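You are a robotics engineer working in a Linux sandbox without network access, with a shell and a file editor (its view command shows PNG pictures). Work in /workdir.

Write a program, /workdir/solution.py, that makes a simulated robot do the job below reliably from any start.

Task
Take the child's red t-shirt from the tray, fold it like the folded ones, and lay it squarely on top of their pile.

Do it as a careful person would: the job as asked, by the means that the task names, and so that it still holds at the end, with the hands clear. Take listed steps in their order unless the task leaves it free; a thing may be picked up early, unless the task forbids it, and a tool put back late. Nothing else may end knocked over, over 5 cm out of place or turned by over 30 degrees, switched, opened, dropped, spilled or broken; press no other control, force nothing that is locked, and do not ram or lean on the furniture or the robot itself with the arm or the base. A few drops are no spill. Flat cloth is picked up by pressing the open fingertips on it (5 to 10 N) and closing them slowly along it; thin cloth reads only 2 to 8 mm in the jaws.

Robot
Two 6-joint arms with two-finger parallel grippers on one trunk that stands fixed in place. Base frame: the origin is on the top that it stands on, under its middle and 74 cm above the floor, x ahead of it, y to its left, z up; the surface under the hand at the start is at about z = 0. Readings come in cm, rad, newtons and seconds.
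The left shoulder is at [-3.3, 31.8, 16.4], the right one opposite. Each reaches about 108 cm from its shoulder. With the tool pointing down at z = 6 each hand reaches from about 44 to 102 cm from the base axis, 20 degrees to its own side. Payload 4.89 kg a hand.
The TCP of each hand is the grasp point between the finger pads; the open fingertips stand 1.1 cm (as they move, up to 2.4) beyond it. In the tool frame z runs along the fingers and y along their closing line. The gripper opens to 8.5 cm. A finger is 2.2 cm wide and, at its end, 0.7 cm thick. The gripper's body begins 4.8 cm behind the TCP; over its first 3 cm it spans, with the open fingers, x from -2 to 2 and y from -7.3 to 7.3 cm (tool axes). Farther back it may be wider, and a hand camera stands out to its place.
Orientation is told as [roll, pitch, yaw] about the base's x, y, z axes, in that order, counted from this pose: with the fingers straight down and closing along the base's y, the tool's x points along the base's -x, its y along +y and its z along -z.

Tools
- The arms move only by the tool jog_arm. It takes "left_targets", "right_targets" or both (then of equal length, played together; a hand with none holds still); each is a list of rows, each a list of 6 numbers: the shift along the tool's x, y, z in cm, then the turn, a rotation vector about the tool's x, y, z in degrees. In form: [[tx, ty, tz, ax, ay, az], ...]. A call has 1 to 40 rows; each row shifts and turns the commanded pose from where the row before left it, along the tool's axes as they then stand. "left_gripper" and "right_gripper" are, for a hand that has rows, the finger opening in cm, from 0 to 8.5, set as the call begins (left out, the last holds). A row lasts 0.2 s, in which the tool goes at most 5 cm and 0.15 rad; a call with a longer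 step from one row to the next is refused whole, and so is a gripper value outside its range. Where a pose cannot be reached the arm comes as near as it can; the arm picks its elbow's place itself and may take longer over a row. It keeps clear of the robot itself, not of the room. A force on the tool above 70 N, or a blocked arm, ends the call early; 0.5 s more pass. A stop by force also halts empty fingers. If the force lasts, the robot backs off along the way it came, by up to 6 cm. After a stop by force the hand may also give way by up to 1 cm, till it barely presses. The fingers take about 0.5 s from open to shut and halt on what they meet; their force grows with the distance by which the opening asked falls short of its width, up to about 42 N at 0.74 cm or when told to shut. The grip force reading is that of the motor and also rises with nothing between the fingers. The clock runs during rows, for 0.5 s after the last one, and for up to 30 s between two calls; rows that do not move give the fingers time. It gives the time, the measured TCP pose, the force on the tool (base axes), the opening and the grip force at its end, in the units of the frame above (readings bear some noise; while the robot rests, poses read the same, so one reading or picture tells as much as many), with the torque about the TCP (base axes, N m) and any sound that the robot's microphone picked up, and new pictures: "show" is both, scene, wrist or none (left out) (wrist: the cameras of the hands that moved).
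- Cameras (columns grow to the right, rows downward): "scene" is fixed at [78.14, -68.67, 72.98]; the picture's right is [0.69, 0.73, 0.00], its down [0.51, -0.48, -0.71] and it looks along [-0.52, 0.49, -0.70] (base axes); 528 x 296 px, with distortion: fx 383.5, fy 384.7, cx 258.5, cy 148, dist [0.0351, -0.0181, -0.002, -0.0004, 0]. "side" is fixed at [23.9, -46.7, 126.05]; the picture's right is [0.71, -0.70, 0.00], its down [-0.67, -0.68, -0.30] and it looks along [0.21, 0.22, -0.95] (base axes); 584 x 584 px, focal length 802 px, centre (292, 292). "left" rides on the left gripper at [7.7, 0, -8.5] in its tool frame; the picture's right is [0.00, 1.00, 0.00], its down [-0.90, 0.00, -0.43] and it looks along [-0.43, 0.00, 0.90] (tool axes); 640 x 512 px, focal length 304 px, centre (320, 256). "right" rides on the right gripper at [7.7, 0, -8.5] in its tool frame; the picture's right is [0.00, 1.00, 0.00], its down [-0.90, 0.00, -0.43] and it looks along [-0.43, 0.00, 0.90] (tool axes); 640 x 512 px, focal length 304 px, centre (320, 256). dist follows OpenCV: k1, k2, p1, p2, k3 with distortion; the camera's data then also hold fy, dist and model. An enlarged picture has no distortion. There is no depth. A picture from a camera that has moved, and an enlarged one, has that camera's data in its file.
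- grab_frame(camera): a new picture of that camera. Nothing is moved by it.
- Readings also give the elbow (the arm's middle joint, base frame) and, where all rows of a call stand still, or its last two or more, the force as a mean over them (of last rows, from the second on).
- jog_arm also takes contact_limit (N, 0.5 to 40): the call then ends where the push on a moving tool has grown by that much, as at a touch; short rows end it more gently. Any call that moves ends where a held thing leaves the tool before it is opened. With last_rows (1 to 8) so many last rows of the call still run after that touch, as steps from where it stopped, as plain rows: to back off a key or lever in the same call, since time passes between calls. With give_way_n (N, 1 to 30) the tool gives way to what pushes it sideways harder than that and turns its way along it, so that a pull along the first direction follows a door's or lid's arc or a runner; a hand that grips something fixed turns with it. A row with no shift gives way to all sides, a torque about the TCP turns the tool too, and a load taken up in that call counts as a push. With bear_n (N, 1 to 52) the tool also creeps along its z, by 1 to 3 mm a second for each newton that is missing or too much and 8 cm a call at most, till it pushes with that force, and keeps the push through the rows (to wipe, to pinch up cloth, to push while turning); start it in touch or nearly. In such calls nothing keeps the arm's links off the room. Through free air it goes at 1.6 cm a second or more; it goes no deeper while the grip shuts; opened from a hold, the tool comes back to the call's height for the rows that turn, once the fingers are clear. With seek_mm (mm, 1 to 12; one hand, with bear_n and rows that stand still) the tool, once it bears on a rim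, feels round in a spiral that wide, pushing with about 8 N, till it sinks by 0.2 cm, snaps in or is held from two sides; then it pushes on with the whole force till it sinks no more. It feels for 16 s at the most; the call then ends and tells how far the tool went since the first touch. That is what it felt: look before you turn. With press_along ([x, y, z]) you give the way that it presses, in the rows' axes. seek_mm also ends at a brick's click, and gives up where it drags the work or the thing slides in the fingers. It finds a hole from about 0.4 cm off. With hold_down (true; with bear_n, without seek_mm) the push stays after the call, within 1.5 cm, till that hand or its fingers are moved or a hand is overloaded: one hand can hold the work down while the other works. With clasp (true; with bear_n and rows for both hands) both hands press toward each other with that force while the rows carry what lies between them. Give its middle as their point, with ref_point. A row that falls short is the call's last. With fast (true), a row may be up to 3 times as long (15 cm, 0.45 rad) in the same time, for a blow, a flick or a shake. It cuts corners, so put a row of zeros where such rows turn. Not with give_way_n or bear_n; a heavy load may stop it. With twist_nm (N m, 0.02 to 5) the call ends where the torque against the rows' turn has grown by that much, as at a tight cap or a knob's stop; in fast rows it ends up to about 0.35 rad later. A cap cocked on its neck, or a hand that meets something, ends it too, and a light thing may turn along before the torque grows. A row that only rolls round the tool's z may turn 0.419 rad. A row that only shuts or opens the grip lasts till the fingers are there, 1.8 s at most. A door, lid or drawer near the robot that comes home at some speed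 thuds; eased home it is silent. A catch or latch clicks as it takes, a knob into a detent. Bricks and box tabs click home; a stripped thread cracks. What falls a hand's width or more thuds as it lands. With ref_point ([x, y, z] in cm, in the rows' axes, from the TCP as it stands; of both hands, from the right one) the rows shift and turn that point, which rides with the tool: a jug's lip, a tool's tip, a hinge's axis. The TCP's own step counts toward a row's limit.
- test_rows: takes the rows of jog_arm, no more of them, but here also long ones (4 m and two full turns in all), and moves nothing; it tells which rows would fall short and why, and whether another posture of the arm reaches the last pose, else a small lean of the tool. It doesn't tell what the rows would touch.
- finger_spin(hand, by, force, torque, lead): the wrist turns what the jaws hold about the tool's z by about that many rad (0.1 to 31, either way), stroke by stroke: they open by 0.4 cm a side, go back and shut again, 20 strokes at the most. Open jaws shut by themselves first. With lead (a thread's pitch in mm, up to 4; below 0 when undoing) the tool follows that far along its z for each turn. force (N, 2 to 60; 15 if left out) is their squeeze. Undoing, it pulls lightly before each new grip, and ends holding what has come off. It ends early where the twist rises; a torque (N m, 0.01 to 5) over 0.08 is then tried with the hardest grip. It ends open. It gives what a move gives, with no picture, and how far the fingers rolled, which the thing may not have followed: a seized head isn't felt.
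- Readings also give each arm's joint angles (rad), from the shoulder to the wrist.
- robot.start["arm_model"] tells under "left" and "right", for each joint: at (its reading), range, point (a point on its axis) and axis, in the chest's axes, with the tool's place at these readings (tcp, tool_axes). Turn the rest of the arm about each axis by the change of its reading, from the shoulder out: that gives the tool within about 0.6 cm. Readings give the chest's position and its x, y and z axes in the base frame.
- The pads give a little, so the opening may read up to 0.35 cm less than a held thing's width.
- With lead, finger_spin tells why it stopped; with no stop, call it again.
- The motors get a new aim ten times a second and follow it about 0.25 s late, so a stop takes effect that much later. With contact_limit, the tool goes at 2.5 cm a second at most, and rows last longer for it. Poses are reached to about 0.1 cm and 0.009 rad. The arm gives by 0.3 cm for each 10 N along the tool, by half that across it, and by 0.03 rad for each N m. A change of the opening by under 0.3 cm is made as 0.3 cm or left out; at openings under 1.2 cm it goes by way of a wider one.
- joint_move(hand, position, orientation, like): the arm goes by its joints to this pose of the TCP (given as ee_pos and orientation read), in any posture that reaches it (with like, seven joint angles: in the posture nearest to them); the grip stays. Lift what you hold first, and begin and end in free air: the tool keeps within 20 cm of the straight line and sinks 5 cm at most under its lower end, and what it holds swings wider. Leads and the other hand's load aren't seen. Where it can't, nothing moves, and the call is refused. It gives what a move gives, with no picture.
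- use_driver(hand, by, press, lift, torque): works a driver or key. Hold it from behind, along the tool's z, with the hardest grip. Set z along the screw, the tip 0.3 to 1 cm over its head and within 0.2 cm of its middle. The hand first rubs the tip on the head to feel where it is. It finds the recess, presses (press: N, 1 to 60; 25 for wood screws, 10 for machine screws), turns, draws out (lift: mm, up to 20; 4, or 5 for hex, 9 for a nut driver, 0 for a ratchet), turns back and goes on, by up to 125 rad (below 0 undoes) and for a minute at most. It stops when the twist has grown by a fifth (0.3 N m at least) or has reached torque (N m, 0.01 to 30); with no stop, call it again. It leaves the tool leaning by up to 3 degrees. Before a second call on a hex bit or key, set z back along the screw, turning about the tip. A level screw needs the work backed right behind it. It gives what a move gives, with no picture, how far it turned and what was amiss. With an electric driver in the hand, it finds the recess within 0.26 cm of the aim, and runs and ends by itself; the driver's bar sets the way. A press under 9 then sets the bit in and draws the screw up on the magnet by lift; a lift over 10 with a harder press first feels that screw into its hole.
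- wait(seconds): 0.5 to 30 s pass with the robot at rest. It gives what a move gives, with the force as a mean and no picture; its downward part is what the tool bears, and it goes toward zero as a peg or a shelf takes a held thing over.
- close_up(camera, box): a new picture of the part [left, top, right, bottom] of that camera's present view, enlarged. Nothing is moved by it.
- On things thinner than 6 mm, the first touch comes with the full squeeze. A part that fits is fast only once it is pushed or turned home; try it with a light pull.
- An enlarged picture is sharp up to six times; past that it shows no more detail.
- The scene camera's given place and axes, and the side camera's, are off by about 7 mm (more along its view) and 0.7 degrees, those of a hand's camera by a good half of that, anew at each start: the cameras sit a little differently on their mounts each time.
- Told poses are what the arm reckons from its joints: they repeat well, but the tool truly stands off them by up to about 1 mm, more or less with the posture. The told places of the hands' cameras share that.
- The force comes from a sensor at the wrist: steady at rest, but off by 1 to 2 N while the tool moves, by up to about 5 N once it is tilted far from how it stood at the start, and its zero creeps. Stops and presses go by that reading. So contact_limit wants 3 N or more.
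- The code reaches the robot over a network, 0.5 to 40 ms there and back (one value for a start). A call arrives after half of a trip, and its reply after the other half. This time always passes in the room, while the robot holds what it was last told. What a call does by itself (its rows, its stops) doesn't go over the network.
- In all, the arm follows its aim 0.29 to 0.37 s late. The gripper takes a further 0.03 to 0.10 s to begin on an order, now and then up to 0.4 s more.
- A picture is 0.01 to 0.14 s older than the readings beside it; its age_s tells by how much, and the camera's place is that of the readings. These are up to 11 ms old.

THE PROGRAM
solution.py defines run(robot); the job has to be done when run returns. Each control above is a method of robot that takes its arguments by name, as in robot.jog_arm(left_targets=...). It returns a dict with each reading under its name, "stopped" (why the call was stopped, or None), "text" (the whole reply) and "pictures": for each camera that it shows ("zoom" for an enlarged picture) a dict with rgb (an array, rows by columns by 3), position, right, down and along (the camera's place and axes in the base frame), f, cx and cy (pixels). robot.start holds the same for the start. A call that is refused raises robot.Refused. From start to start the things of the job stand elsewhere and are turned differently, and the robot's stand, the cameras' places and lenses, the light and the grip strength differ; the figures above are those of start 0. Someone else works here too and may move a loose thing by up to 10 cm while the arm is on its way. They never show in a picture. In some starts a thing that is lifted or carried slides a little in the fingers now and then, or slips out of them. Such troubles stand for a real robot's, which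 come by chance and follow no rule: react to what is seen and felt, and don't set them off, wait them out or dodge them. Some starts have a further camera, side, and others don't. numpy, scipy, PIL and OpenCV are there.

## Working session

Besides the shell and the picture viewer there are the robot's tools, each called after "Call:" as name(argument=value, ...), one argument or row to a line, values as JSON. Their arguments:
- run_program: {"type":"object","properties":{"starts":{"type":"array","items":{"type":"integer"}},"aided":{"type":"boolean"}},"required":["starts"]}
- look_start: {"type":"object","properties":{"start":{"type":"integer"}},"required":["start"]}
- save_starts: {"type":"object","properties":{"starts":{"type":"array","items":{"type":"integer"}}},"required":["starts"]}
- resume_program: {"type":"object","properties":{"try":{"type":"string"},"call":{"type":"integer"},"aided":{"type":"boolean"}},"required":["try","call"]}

Start 0 reads:
time_s: 0.0
left_ee_pos: [38.45, -5.63, 35.21]
left_orientation: [0.0, 0.0, 0.0]
left_force: [0.0, 0.0, 0.0]
left_wrist_torque: [0.0, 0.0, 0.0]
left_opening: 8.5
left_finger_force: 0.0
left_joint angles: [0.738, 0.162, 0.0, 1.381, 1.543, 1.571, 0.738]
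left_elbow: [10.61, 36.79, 58.28]
right_ee_pos: [44.61, -54.46, 32.97]
right_orientation: [0.0, -0.002, 0.0]
right_force: [0.0, 0.0, 0.0]
right_wrist_torque: [0.0, 0.0, 0.0]
right_opening: 8.5
right_finger_force: 0.2
right_joint angles: [-0.649, -0.26, 0.0, 1.84, 1.58, 1.571, -0.649]
right_elbow: [-2.3, -34.8, 57.51]
chest position: [0.02, 0.01, 16.4]
chest axes: [[1.0, 0.0004, 0.0], [-0.0004, 1.0, 0.0], [0.0, 0.0, 1.0]]
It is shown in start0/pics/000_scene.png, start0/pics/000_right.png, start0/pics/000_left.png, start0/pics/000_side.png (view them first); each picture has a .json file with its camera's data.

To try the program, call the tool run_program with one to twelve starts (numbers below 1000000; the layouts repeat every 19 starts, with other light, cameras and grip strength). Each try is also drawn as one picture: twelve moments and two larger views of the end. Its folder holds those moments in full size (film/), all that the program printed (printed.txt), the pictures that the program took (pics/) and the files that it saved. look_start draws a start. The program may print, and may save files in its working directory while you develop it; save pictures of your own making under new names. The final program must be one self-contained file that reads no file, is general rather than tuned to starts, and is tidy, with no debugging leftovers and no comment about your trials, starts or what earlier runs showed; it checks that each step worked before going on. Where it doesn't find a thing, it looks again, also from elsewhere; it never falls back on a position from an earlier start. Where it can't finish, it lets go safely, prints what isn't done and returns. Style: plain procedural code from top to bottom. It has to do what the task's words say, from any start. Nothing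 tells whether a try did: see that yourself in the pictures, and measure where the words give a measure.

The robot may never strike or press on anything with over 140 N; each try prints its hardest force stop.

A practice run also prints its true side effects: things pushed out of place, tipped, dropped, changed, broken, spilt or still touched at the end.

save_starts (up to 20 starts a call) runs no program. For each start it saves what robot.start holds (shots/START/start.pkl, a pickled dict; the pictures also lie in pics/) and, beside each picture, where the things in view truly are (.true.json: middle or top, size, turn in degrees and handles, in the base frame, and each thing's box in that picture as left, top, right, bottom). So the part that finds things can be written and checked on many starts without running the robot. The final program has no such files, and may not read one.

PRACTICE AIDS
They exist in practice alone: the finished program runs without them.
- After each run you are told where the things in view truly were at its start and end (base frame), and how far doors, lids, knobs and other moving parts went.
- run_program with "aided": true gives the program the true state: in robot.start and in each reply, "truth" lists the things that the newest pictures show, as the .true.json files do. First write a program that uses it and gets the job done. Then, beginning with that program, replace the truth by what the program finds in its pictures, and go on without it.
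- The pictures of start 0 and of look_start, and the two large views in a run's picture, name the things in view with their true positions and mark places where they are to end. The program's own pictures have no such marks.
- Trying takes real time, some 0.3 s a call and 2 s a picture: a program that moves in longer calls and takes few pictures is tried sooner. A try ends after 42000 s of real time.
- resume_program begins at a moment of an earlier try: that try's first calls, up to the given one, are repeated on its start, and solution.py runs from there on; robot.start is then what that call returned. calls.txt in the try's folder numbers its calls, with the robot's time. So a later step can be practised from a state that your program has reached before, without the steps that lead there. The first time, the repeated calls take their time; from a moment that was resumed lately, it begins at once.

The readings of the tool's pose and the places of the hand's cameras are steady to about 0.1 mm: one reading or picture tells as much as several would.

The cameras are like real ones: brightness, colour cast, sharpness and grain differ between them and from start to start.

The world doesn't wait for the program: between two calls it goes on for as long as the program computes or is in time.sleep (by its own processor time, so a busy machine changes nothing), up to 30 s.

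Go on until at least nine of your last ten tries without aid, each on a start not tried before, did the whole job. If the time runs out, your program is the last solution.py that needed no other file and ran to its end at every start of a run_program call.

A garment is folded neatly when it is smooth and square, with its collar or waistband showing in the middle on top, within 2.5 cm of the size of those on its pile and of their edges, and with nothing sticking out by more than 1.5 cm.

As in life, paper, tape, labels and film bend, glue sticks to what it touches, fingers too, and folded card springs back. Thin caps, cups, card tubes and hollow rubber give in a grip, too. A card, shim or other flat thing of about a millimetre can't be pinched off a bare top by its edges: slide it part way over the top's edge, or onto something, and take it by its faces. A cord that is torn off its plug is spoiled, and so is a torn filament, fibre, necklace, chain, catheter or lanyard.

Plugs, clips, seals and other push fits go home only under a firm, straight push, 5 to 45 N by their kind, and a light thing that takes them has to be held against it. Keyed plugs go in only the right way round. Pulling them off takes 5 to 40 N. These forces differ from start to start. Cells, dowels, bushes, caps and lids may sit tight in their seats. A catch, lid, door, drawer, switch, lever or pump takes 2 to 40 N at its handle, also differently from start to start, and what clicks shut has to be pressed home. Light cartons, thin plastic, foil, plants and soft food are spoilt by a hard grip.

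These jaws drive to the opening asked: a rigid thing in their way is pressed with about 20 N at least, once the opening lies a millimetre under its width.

```bash
cd /workdir; ls -laR . | head -50; for f in start0/pics/*.json; do echo $f; cat $f; echo; done; nproc; free -g; python3 -V
```

```text
.:
total 16
drwxr-xr-x  4 agent agent 4096 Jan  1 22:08 .
drwxr-xr-x 22 root  root  4096 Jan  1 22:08 ..
drwxr-xr-x  2 agent agent 4096 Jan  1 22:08 pics
drwxr-xr-x  3 agent agent 4096 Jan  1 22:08 start0

./pics:
total 8
drwxr-xr-x 2 agent agent 4096 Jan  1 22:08 .
drwxr-xr-x 4 agent agent 4096 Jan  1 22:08 ..

./start0:
total 12
drwxr-xr-x 3 agent agent 4096 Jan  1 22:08 .
drwxr-xr-x 4 agent agent 4096 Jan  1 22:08 ..
drwxr-xr-x 2 agent agent 4096 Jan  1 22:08 pics

./start0/pics:
total 1576
drwxr-xr-x 2 agent agent   4096 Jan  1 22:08 .
drwxr-xr-x 3 agent agent   4096 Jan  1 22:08 ..
-rw-r--r-- 1 agent agent    187 Jan  1  1970 000_left.json
-rw-r--r-- 1 agent agent 394505 Jan  1  1970 000_left.png
-rw-r--r-- 1 agent agent    194 Jan  1  1970 000_right.json
-rw-r--r-- 1 agent agent 392184 Jan  1  1970 000_right.png
-rw-r--r-- 1 agent agent    272 Jan  1  1970 000_scene.json
-rw-r--r-- 1 agent agent 240903 Jan  1  1970 000_scene.png
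-rw-r--r-- 1 agent agent    193 Jan  1  1970 000_side.json
-rw-r--r-- 1 agent agent 553313 Jan  1  1970 000_side.png
start0/pics/000_left.json
{"position": [30.72, -5.63, 43.74], "right": [0.0, 1.0, 0.0004], "down": [0.9033, -0.0002, 0.429], "along": [0.429, 0.0004, -0.9033], "f": 303.8, "cx": 320.0, "cy": 256.0, "age_s": 0.048}
start0/pics/000_right.json
{"position": [36.96, -54.41, 41.31], "right": [0.0005, 1.0, -0.0003], "down": [0.9025, -0.0004, 0.4306], "along": [0.4306, -0.0005, -0.9025], "f": 303.8, "cx": 320.0, "cy": 256.0, "age_s": 0.04}
start0/pics/000_scene.json
{"position": [78.14, -68.67, 72.98], "right": [0.6853, 0.7283, 0.0], "down": [0.5101, -0.48, -0.7137], "along": [-0.5198, 0.4891, -0.7005], "f": 383.5, "cx": 258.5, "cy": 148.0, "fy": 384.7, "dist": [0.0351, -0.0181, -0.002, -0.0004, 0], "model": "radial", "age_s": 0.048}
start0/pics/000_side.json
{"position": [23.9, -46.7, 126.05], "right": [0.7137, -0.7004, 0.0], "down": [-0.6673, -0.68, -0.3039], "along": [0.2129, 0.2169, -0.9527], "f": 802.3, "cx": 292.0, "cy": 292.0, "age_s": 0.052}
2
               total        used        free      shared  buff/cache   available
Mem:               3           0           3           0           0           3
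Swap:              0           0           0
Python 3.13.15
```

View /workdir/start0/pics/000_scene.png

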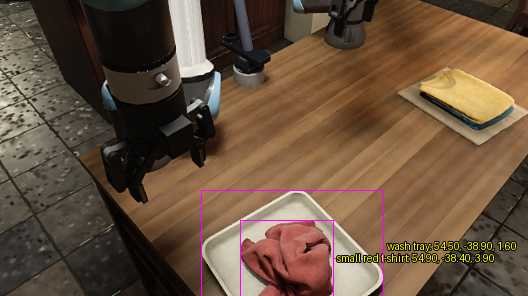

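View /workdir/start0/pics/000_side.png

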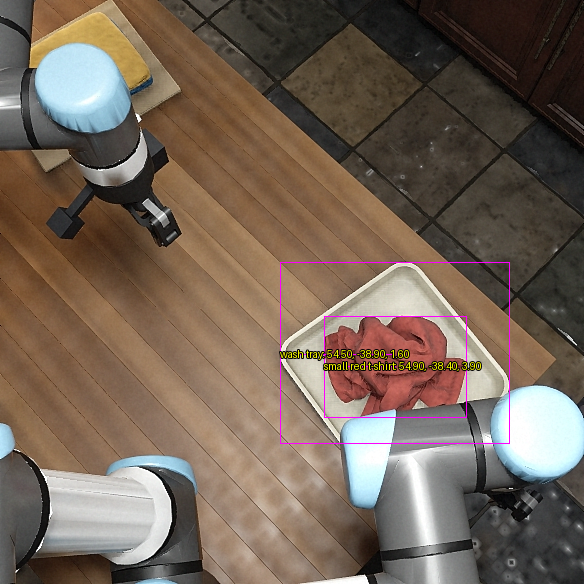

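View /workdir/start0/pics/000_left.png

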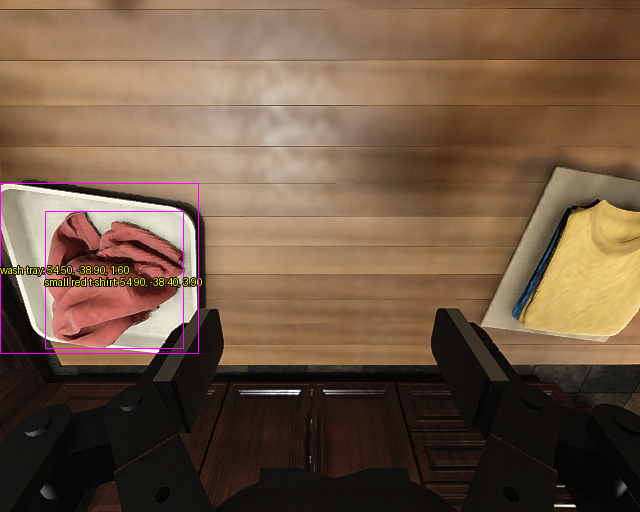

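View /workdir/start0/pics/000_right.png

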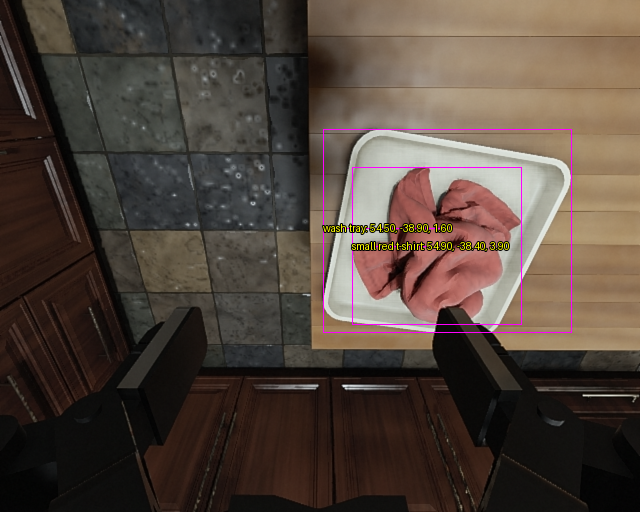

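Call:
save_starts(
  starts=[0,1,2,3,4,5,6,7,8,9,10,11,12,13,14,15,16,17,18],
)

```text
shots/0: start.pkl, pics/000_scene.true.json, pics/000_right.true.json, pics/000_left.true.json, pics/000_side.true.json
shots/1: start.pkl, pics/000_scene.true.json, pics/000_right.true.json, pics/000_left.true.json, pics/000_side.true.json
shots/2: start.pkl, pics/000_scene.true.json, pics/000_right.true.json, pics/000_left.true.json, pics/000_side.true.json
shots/3: start.pkl, pics/000_scene.true.json, pics/000_right.true.json, pics/000_left.true.json, pics/000_side.true.json
shots/4: start.pkl, pics/000_scene.true.json, pics/000_right.true.json, pics/000_left.true.json, pics/000_side.true.json
shots/5: start.pkl, pics/000_scene.true.json, pics/000_right.true.json, pics/000_left.true.json, pics/000_side.true.json
shots/6: start.pkl, pics/000_scene.true.json, pics/000_right.true.json, pics/000_left.true.json, pics/000_side.true.json
shots/7: start.pkl, pics/000_scene.true.json, pics/000_right.true.json, pics/000_left.true.json, pics/000_side.true.json
shots/8: start.pkl, pics/000_scene.true.json, pics/000_right.true.json, pics/000_left.true.json, pics/000_side.true.json
shots/9: start.pkl, pics/000_scene.true.json, pics/000_right.true.json, pics/000_left.true.json, pics/000_side.true.json
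shots/10: start.pkl, pics/000_scene.true.json, pics/000_right.true.json, pics/000_left.true.json, pics/000_side.true.json
shots/11: start.pkl, pics/000_scene.true.json, pics/000_right.true.json, pics/000_left.true.json, pics/000_side.true.json
shots/12: start.pkl, pics/000_scene.true.json, pics/000_right.true.json, pics/000_left.true.json, pics/000_side.true.json
shots/13: start.pkl, pics/000_scene.true.json, pics/000_right.true.json, pics/000_left.true.json, pics/000_side.true.json
shots/14: start.pkl, pics/000_scene.true.json, pics/000_right.true.json, pics/000_left.true.json, pics/000_side.true.json
shots/15: start.pkl, pics/000_scene.true.json, pics/000_right.true.json, pics/000_left.true.json, pics/000_side.true.json
shots/16: start.pkl, pics/000_scene.true.json, pics/000_right.true.json, pics/000_left.true.json, pics/000_side.true.json
shots/17: start.pkl, pics/000_scene.true.json, pics/000_right.true.json, pics/000_left.true.json, pics/000_side.true.json
shots/18: start.pkl, pics/000_scene.true.json, pics/000_right.true.json, pics/000_left.true.json, pics/000_side.true.json
```

```bash
cd /workdir; ls shots/0 shots/0/pics; for f in shots/0/pics/*.true.json; do echo $f; cat $f; echo; done; python3 -c "
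import pickle
d=pickle.load(open('shots/0/start.pkl','rb'))
for k,v in d.items():
    if k=='pictures':
        for c,p in v.items(): print(c,{a:(b if a!='rgb' else b.shape) for a,b in p.items()})
    else: print(k,v)
"; pip list 2>/dev/null; which gcc g++ cc clang
```

```text
shots/0:
pics
start.pkl

shots/0/pics:
000_left.json
000_left.png
000_left.true.json
000_right.json
000_right.png
000_right.true.json
000_scene.json
000_scene.png
000_scene.true.json
000_side.json
000_side.png
000_side.true.json
shots/0/pics/000_left.true.json
{"time_s": 0.0, "things": [{"name": "small red t-shirt", "centre": [54.9, -38.4, 3.9], "corners": [[44.1, -41.9, 0.5], [57.4, -49.6, 0.6], [63.8, -37.1, 0.6], [50.8, -27.4, 1.5]], "top_z": 12.1, "own_corners": [[59.6, -38.5, 0.7], [55.6, -37.2, 0.5], [51.5, -30.5, 0.5], [55.4, -48.7, 0.5]], "lies_open": 0.2, "neck": [49.5, -38.9, 1.1], "box": [45, 211, 183, 348]}, {"name": "wash tray", "centre": [54.5, -38.9, 1.6], "size": [26.5, 26.5, 3.2], "yaw": 81.0, "tilt": 0, "foot_top_z": [0.0, 3.2], "box": [0, 183, 198, 353]}]}
shots/0/pics/000_right.true.json
{"time_s": 0.0, "things": [{"name": "small red t-shirt", "centre": [54.9, -38.4, 3.9], "corners": [[44.1, -41.9, 0.5], [57.4, -49.6, 0.6], [63.8, -37.1, 0.6], [50.8, -27.4, 1.5]], "top_z": 12.1, "own_corners": [[59.6, -38.5, 0.7], [55.6, -37.2, 0.5], [51.5, -30.5, 0.5], [55.4, -48.7, 0.5]], "lies_open": 0.2, "neck": [49.5, -38.9, 1.1], "box": [352, 167, 521, 324]}, {"name": "wash tray", "centre": [54.5, -38.9, 1.6], "size": [26.5, 26.5, 3.2], "yaw": 81.0, "tilt": 0, "foot_top_z": [0.0, 3.2], "box": [323, 129, 571, 332]}]}
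shots/0/pics/000_scene.true.json
{"time_s": 0.0, "things": [{"name": "small red t-shirt", "centre": [54.9, -38.4, 3.9], "corners": [[44.1, -41.9, 0.5], [57.4, -49.6, 0.6], [63.8, -37.1, 0.6], [50.8, -27.4, 1.5]], "top_z": 12.1, "own_corners": [[59.6, -38.5, 0.7], [55.6, -37.2, 0.5], [51.5, -30.5, 0.5], [55.4, -48.7, 0.5]], "lies_open": 0.2, "neck": [49.5, -38.9, 1.1], "box": [240, 220, 333, 299]}, {"name": "wash tray", "centre": [54.5, -38.9, 1.6], "size": [26.5, 26.5, 3.2], "yaw": 81.0, "tilt": 0, "foot_top_z": [0.0, 3.2], "box": [201, 190, 383, 299]}]}
shots/0/pics/000_side.true.json
{"time_s": 0.0, "things": [{"name": "small red t-shirt", "centre": [54.9, -38.4, 3.9], "corners": [[44.1, -41.9, 0.5], [57.4, -49.6, 0.6], [63.8, -37.1, 0.6], [50.8, -27.4, 1.5]], "top_z": 12.1, "own_corners": [[59.6, -38.5, 0.7], [55.6, -37.2, 0.5], [51.5, -30.5, 0.5], [55.4, -48.7, 0.5]], "lies_open": 0.2, "neck": [49.5, -38.9, 1.1], "box": [324, 316, 466, 417]}, {"name": "wash tray", "centre": [54.5, -38.9, 1.6], "size": [26.5, 26.5, 3.2], "yaw": 81.0, "tilt": 0, "foot_top_z": [0.0, 3.2], "box": [280, 262, 509, 443]}]}
stopped None
text time_s: 0.0
left_ee_pos: [38.45, -5.63, 35.21]
left_orientation: [0.0, 0.0, 0.0]
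left_force: [0.0, 0.0, 0.0]
left_wrist_torque: [0.0, 0.0, 0.0]
left_opening: 8.5
left_finger_force: 0.0
left_joint angles: [0.738, 0.162, 0.0, 1.381, 1.543, 1.571, 0.738]
left_elbow: [10.61, 36.79, 58.28]
right_ee_pos: [44.61, -54.46, 32.97]
right_orientation: [0.0, -0.002, 0.0]
right_force: [0.0, 0.0, 0.0]
right_wrist_torque: [0.0, 0.0, 0.0]
right_opening: 8.5
right_finger_force: 0.2
right_joint angles: [-0.649, -0.26, 0.0, 1.84, 1.58, 1.571, -0.649]
right_elbow: [-2.3, -34.8, 57.51]
chest position: [0.02, 0.01, 16.4]
chest axes: [[1.0, 0.0004, 0.0], [-0.0004, 1.0, 0.0], [0.0, 0.0, 1.0]]
time_s 0.0
left_ee_pos [38.45, -5.63, 35.21]
left_orientation [0.0, 0.0, 0.0]
left_force [0.0, 0.0, 0.0]
left_wrist_torque [0.0, 0.0, 0.0]
left_opening 8.5
left_finger_force 0.0
left_joint angles [0.738, 0.162, 0.0, 1.381, 1.543, 1.571, 0.738]
left_elbow [10.61, 36.79, 58.28]
right_ee_pos [44.61, -54.46, 32.97]
right_orientation [0.0, -0.002, 0.0]
right_force [0.0, 0.0, 0.0]
right_wrist_torque [0.0, 0.0, 0.0]
right_opening 8.5
right_finger_force 0.2
right_joint angles [-0.649, -0.26, 0.0, 1.84, 1.58, 1.571, -0.649]
right_elbow [-2.3, -34.8, 57.51]
chest position [0.02, 0.01, 16.4]
chest axes [[1.0, 0.0004, 0.0], [-0.0004, 1.0, 0.0], [0.0, 0.0, 1.0]]
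scene {'position': array([ 78.14, -68.67,  72.98]), 'right': array([0.6853, 0.7283, 0.    ]), 'down': array([ 0.5101, -0.48  , -0.7137]), 'along': array([-0.5198,  0.4891, -0.7005]), 'f': 383.5, 'cx': 258.5, 'cy': 148.0, 'fy': 384.7, 'dist': array([ 0.0351, -0.0181, -0.002 , -0.0004,  0.    ]), 'model': 'radial', 'age_s': 0.048, 'rgb': (296, 528, 3)}
right {'position': array([ 36.96, -54.41,  41.31]), 'right': array([ 5.e-04,  1.e+00, -3.e-04]), 'down': array([ 9.025e-01, -4.000e-04,  4.306e-01]), 'along': array([ 4.306e-01, -5.000e-04, -9.025e-01]), 'f': 303.8, 'cx': 320.0, 'cy': 256.0, 'age_s': 0.04, 'rgb': (512, 640, 3)}
left {'position': array([30.72, -5.63, 43.74]), 'right': array([0.e+00, 1.e+00, 4.e-04]), 'down': array([ 9.033e-01, -2.000e-04,  4.290e-01]), 'along': array([ 4.290e-01,  4.000e-04, -9.033e-01]), 'f': 303.8, 'cx': 320.0, 'cy': 256.0, 'age_s': 0.048, 'rgb': (512, 640, 3)}
side {'position': array([ 23.9 , -46.7 , 126.05]), 'right': array([ 0.7137, -0.7004,  0.    ]), 'down': array([-0.6673, -0.68  , -0.3039]), 'along': array([ 0.2129,  0.2169, -0.9527]), 'f': 802.3, 'cx': 292.0, 'cy': 292.0, 'age_s': 0.052, 'rgb': (584, 584, 3)}
arm_model {'left': {'at': [0.73862, 0.16284, 0.0, 1.38056, 1.54287, 1.57115, 0.73897], 'range': [[-2.96706, 2.96706], [-1.65806, 1.95477], [0.0, 0.0], [0.03491, 2.86234], [-1.15192, 4.76475], [-2.96706, 2.96706], [-3.05433, 3.05433]], 'point': [[6.0, 42.0, 0.0], [-3.29, 31.8, 0.0], [-3.29, 31.8, 0.0], [10.62, 36.85, 41.94], [39.6, 10.46, 43.02], [31.05, 1.07, 43.02], [38.44, -5.65, 33.02]], 'axis': [[0.0, 0.0, -1.0], [0.6732, 0.7394, 0.0], [0.0, 0.0, 0.0], [0.6732, 0.7394, 0.0], [-0.6732, -0.7394, 0.0], [0.7394, -0.6732, -0.0004], [0.0001, -0.0005, 1.0]], 'slides': [False, False, False, False, False, False, False], 'tcp': [38.44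, -5.65, 18.81], 'tool_axes': [[-1.0, -0.0003, 0.0001], [-0.0003, 1.0, 0.0005], [-0.0001, 0.0005, -1.0]]}, 'right': {'at': [-0.64996, -0.26023, 0.0, 1.83905, 1.58005, 1.57027, -0.64996], 'range': [[-2.96706, 2.96706], [-1.65806, 1.95477], [0.0, 0.0], [0.03491, 2.86234], [-1.15192, 4.76475], [-2.96706, 2.96706], [-3.05433, 3.05433]], 'point': [[6.0, -42.0, 0.0], [14.35, -31.01, 0.0], [14.35, -31.01, 0.0], [-2.28, -34.82, 41.07], [28.92, -58.55, 40.76], [36.61, -48.43, 40.76], [44.58, -54.49, 30.77]], 'axis': [[0.0, 0.0, 1.0], [0.6052, 0.7961, 0.0], [0.0, 0.0, 0.0], [0.6052, 0.7961, 0.0], [-0.6052, -0.7961, 0.0], [-0.7961, 0.6052, -0.0013], [0.0013, -0.0004, -1.0]], 'slides': [False, False, False, False, False, False, False], 'tcp': [44.6, -54.5, 16.57], 'tool_axes': [[-1.0, 0.0, -0.0013], [0.0, 1.0, -0.0004], [0.0013, -0.0004, -1.0]]}}which: no gcc in (/usr/local/sbin:/usr/local/bin:/usr/sbin:/usr/bin:/sbin:/bin)
which: no g++ in (/usr/local/sbin:/usr/local/bin:/usr/sbin:/usr/bin:/sbin:/bin)
which: no cc in (/usr/local/sbin:/usr/local/bin:/usr/sbin:/usr/bin:/sbin:/bin)
which: no clang in (/usr/local/sbin:/usr/local/bin:/usr/sbin:/usr/bin:/sbin:/bin)
```

```bash
cd /workdir; python3 -c "
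import sys,pkgutil
print([m.name for m in pkgutil.iter_modules() if 'site-packages' in str(m.module_finder)])
import cv2,numpy,scipy; print(cv2.__version__,numpy.__version__,scipy.__version__)
"; lscpu | head -30; df -h /workdir
cat > /tmp/mont.py <<'E'
import cv2,numpy as np,json,pickle,os
for cam,sz in (('scene',(440,247)),('left',(400,320)),('right',(400,320))):
    ims=[]
    for s in range(20):
        p=f'shots/{s}/pics/000_{cam}.png'
        im=cv2.imread(p) if os.path.exists(p) else np.zeros((10,10,3),np.uint8)
        im=cv2.resize(im,sz,interpolation=cv2.INTER_AREA); cv2.putText(im,str(s),(5,20),0,.7,(0,255,0),2); ims.append(im)
    cv2.imwrite(f'/tmp/m_{cam}.png',np.vstack([np.hstack(ims[i*4:i*4+4]) for i in range(5)]))
for s in range(19):
    d=pickle.load(open(f'shots/{s}/start.pkl','rb'))
    th={}
    for c in d['pictures']:
        for t in json.load(open(f'shots/{s}/pics/000_{c}.true.json'))['things']: th[t['name']]=t
    print(s,d['left_ee_pos'],d['right_ee_pos'],d['chest position'],[(c,p['rgb'].shape[:2],p['f']) for c,p in d['pictures'].items()])
    print('   ',d['pictures']['scene']['position'],[(n,t['centre'],t.get('size'),t.get('yaw')) for n,t in th.items()])
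E
python3 /tmp/mont.py
```

```text
['OpenGL', 'PIL', 'absl', 'etils', 'fsspec', 'glfw', 'importlib_resources', 'mujoco', 'numpy', 'scipy', 'typing_extensions', 'zipp']
4.12.0 2.3.5 1.16.1
Filesystem      Size  Used Avail Use% Mounted on
/dev/vda        252G  1.5G   80G   2% /
0 [38.45, -5.63, 35.21] [44.61, -54.46, 32.97] [0.02, 0.01, 16.4] [('scene', (296, 528), 383.5), ('right', (512, 640), 303.8), ('left', (512, 640), 303.8), ('side', (584, 584), 802.3)]
    [ 78.14 -68.67  72.98] [('small red t-shirt', [54.9, -38.4, 3.9], None, None), ('wash tray', [54.5, -38.9, 1.6], [26.5, 26.5, 3.2], 81.0)]
1 [47.38, -3.17, 28.57] [41.14, -45.76, 34.0] [0.0, 0.01, 16.4] [('scene', (296, 528), 395.8), ('right', (512, 640), 303.8), ('left', (512, 640), 303.8), ('side', (584, 584), 802.3)]
    [ 74.2  -50.64  78.81] [('small red t-shirt', [53.7, -37.8, 3.9], None, None), ('wash tray', [53.3, -38.4, 1.6], [26.5, 26.5, 3.2], 89.0), ('folded t-shirt', [51.6, 27.6, 1.8], [18.9, 22.9, 2.1], 91.0), ('linen board', [51.9, 27.4, 0.4], [24.0, 28.0, 0.8], 92.0)]
2 [54.34, 13.86, 33.88] [53.9, -25.73, 37.13] [0.01, -0.0, 16.39] [('scene', (296, 528), 395.8), ('right', (512, 640), 303.8), ('left', (512, 640), 303.8), ('side', (584, 584), 530.4)]
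    [104.62   3.64  67.87] [('small red t-shirt', [35.9, -2.0, 3.9], None, None), ('wash tray', [36.0, -2.8, 1.6], [26.5, 26.5, 3.2], 127.0)]
3 [52.81, 19.03, 35.59] [65.82, -44.3, 28.92] [-0.0, 0.01, 16.41] [('scene', (296, 528), 395.8), ('right', (512, 640), 303.8), ('left', (512, 640), 303.8), ('side', (584, 584), 438.0)]
    [118.75 -37.35  68.64] [('small red t-shirt', [40.3, -1.0, 3.9], None, None), ('wash tray', [40.3, -1.8, 1.6], [26.5, 26.5, 3.2], 126.0)]
4 [46.59, -9.17, 27.23] [42.93, -44.15, 31.66] [0.02, -0.01, 16.39] [('scene', (296, 528), 395.8), ('right', (512, 640), 303.8), ('left', (512, 640), 303.8), ('side', (584, 584), 802.3)]
    [ -2.76 -70.47  56.53] [('small red t-shirt', [57.6, -49.3, 3.9], None, None), ('folded t-shirt', [51.6, 16.3, 1.8], [18.9, 22.9, 2.1], 110.0), ('wash tray', [57.3, -50.0, 1.6], [26.5, 26.5, 3.2], 98.0), ('linen board', [51.8, 16.0, 0.4], [24.0, 28.0, 0.8], 111.0)]
5 [47.4, -2.29, 27.34] [45.34, -58.27, 36.71] [-0.0, 0.02, 16.4] [('scene', (296, 528), 395.8), ('right', (512, 640), 303.8), ('left', (512, 640), 303.8), ('side', (584, 584), 664.1)]
    [ 83.63 -80.77  64.5 ] [('small red t-shirt', [66.8, -28.7, 3.9], None, None), ('folded t-shirt', [20.4, 15.7, 1.8], [18.9, 22.9, 2.1], 153.0), ('linen board', [20.6, 15.7, 0.4], [24.0, 28.0, 0.8], 154.0), ('wash tray', [66.9, -29.4, 1.6], [26.5, 26.5, 3.2], 130.0)]
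6 [54.01, 15.28, 30.65] [62.21, -34.15, 27.24] [0.01, -0.02, 16.4] [('scene', (296, 528), 395.8), ('right', (512, 640), 303.8), ('left', (512, 640), 303.8), ('side', (584, 584), 558.3)]
    [100.27 -43.61  74.57] [('small red t-shirt', [35.6, -1.0, 3.9], None, None), ('wash tray', [35.7, -1.8, 1.6], [26.5, 26.5, 3.2], 135.0)]
7 [54.86, 11.49, 34.55] [46.72, -31.1, 36.8] [0.01, 0.01, 16.41] [('scene', (296, 528), 395.8), ('right', (512, 640), 303.8), ('left', (512, 640), 303.8), ('side', (584, 584), 618.0)]
    [89.1  -5.25 81.85] [('small red t-shirt', [37.9, 0.0, 3.9], None, None), ('wash tray', [38.2, -0.7, 1.6], [26.5, 26.5, 3.2], 142.0)]
8 [56.1, 1.72, 31.48] [49.76, -58.41, 30.16] [0.0, -0.01, 16.4] [('scene', (296, 528), 395.8), ('right', (512, 640), 303.8), ('left', (512, 640), 303.8), ('side', (584, 584), 802.3)]
    [113.93 -53.06  59.48] [('small red t-shirt', [68.3, -27.9, 3.9], None, None), ('wash tray', [68.4, -28.6, 1.6], [26.5, 26.5, 3.2], 127.0)]
9 [38.65, -4.52, 31.52] [43.53, -48.6, 32.17] [-0.0, 0.0, 16.4] [('scene', (296, 528), 395.8), ('right', (512, 640), 303.8), ('left', (512, 640), 303.8), ('side', (584, 584), 802.3)]
    [ 86.76 -36.03  74.17] [('small red t-shirt', [50.2, -37.6, 3.9], None, None), ('wash tray', [49.9, -38.3, 1.6], [26.5, 26.5, 3.2], 97.0)]
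10 [38.6, -4.27, 35.96] [41.68, -53.42, 33.02] [-0.01, -0.01, 16.41] [('scene', (296, 528), 395.8), ('right', (512, 640), 303.8), ('left', (512, 640), 303.8), ('side', (584, 584), 633.2)]
    [85.51 -9.86 67.31] [('small red t-shirt', [42.1, -35.6, 3.9], None, None), ('wash tray', [41.7, -36.2, 1.6], [26.5, 26.5, 3.2], 92.0)]
11 [58.24, 16.48, 29.05] [55.36, -37.87, 31.53] [0.01, 0.0, 16.39] [('scene', (296, 528), 395.8), ('right', (512, 640), 303.8), ('left', (512, 640), 303.8), ('side', (584, 584), 619.1)]
    [ 94.55 -22.19  88.83] [('small red t-shirt', [31.3, 0.3, 3.9], None, None), ('wash tray', [31.3, -0.4, 1.6], [26.5, 26.5, 3.2], 122.0)]
12 [38.28, -6.44, 30.14] [42.7, -44.1, 36.79] [0.02, -0.0, 16.42] [('scene', (296, 528), 395.8), ('right', (512, 640), 303.8), ('left', (512, 640), 303.8), ('side', (584, 584), 802.3)]
    [ 85.86 -15.43  81.07] [('small red t-shirt', [53.3, -47.0, 3.9], None, None), ('wash tray', [52.7, -47.5, 1.6], [26.5, 26.5, 3.2], 68.0), ('folded t-shirt', [54.0, 23.7, 1.8], [18.9, 22.9, 2.1], 62.0)]
13 [53.36, 17.26, 31.52] [51.86, -32.87, 31.69] [-0.0, -0.0, 16.4] [('scene', (296, 528), 395.8), ('right', (512, 640), 303.8), ('left', (512, 640), 303.8), ('side', (584, 584), 654.8)]
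    [ 99.18 -20.77  76.87] [('small red t-shirt', [37.1, -2.6, 3.9], None, None), ('wash tray', [37.2, -3.4, 1.6], [26.5, 26.5, 3.2], 123.0)]
14 [54.35, 14.08, 33.3] [48.97, -27.49, 32.77] [0.01, 0.01, 16.42] [('scene', (296, 528), 395.8), ('right', (512, 640), 303.8), ('left', (512, 640), 303.8), ('side', (584, 584), 667.9)]
    [13.22 34.23 86.48] [('small red t-shirt', [28.4, 0.5, 3.9], None, None), ('wash tray', [28.8, -0.2, 1.6], [26.5, 26.5, 3.2], 150.0)]
15 [38.73, -2.8, 37.96] [40.84, -62.31, 32.17] [0.0, -0.01, 16.41] [('scene', (296, 528), 395.8), ('right', (512, 640), 303.8), ('left', (512, 640), 303.8), ('side', (584, 584), 565.9)]
    [ 79.07 -21.62  84.05] [('small red t-shirt', [36.0, -50.9, 3.9], None, None), ('wash tray', [35.4, -51.3, 1.6], [26.5, 26.5, 3.2], 67.0), ('folded t-shirt', [37.4, 18.8, 1.8], [18.9, 22.9, 2.1], 58.0), ('linen board', [37.0, 18.9, 0.4], [24.0, 28.0, 0.8], 59.0)]
16 [54.23, 14.67, 36.37] [50.05, -25.27, 32.09] [0.01, -0.01, 16.4] [('scene', (296, 528), 395.8), ('right', (512, 640), 303.8), ('left', (512, 640), 303.8), ('side', (584, 584), 623.2)]
    [86.62 11.27 83.54] [('small red t-shirt', [32.5, -1.0, 3.9], None, None), ('wash tray', [32.8, -1.7, 1.6], [26.5, 26.5, 3.2], 148.0)]
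17 [38.47, -5.39, 35.67] [43.91, -65.92, 28.26] [-0.0, 0.02, 16.39] [('scene', (296, 528), 395.8), ('right', (512, 640), 303.8), ('left', (512, 640), 303.8), ('side', (584, 584), 802.3)]
    [101.     0.92  63.7 ] [('small red t-shirt', [57.1, -46.1, 3.9], None, None), ('wash tray', [56.9, -46.8, 1.6], [26.5, 26.5, 3.2], 105.0), ('folded t-shirt', [55.0, 16.8, 1.8], [18.9, 22.9, 2.1], 65.0), ('linen board', [54.8, 17.0, 0.4], [24.0, 28.0, 0.8], 66.0)]
18 [56.1, -0.58, 33.25] [47.13, -58.35, 36.79] [0.01, 0.01, 16.4] [('scene', (296, 528), 395.8), ('right', (512, 640), 303.8), ('left', (512, 640), 303.8), ('side', (584, 584), 802.3)]
    [103.47 -44.6   76.5 ] [('small red t-shirt', [59.2, -20.6, 3.9], None, None), ('wash tray', [59.2, -21.4, 1.6], [26.5, 26.5, 3.2], 120.0)]bash: lscpu: command not found
```

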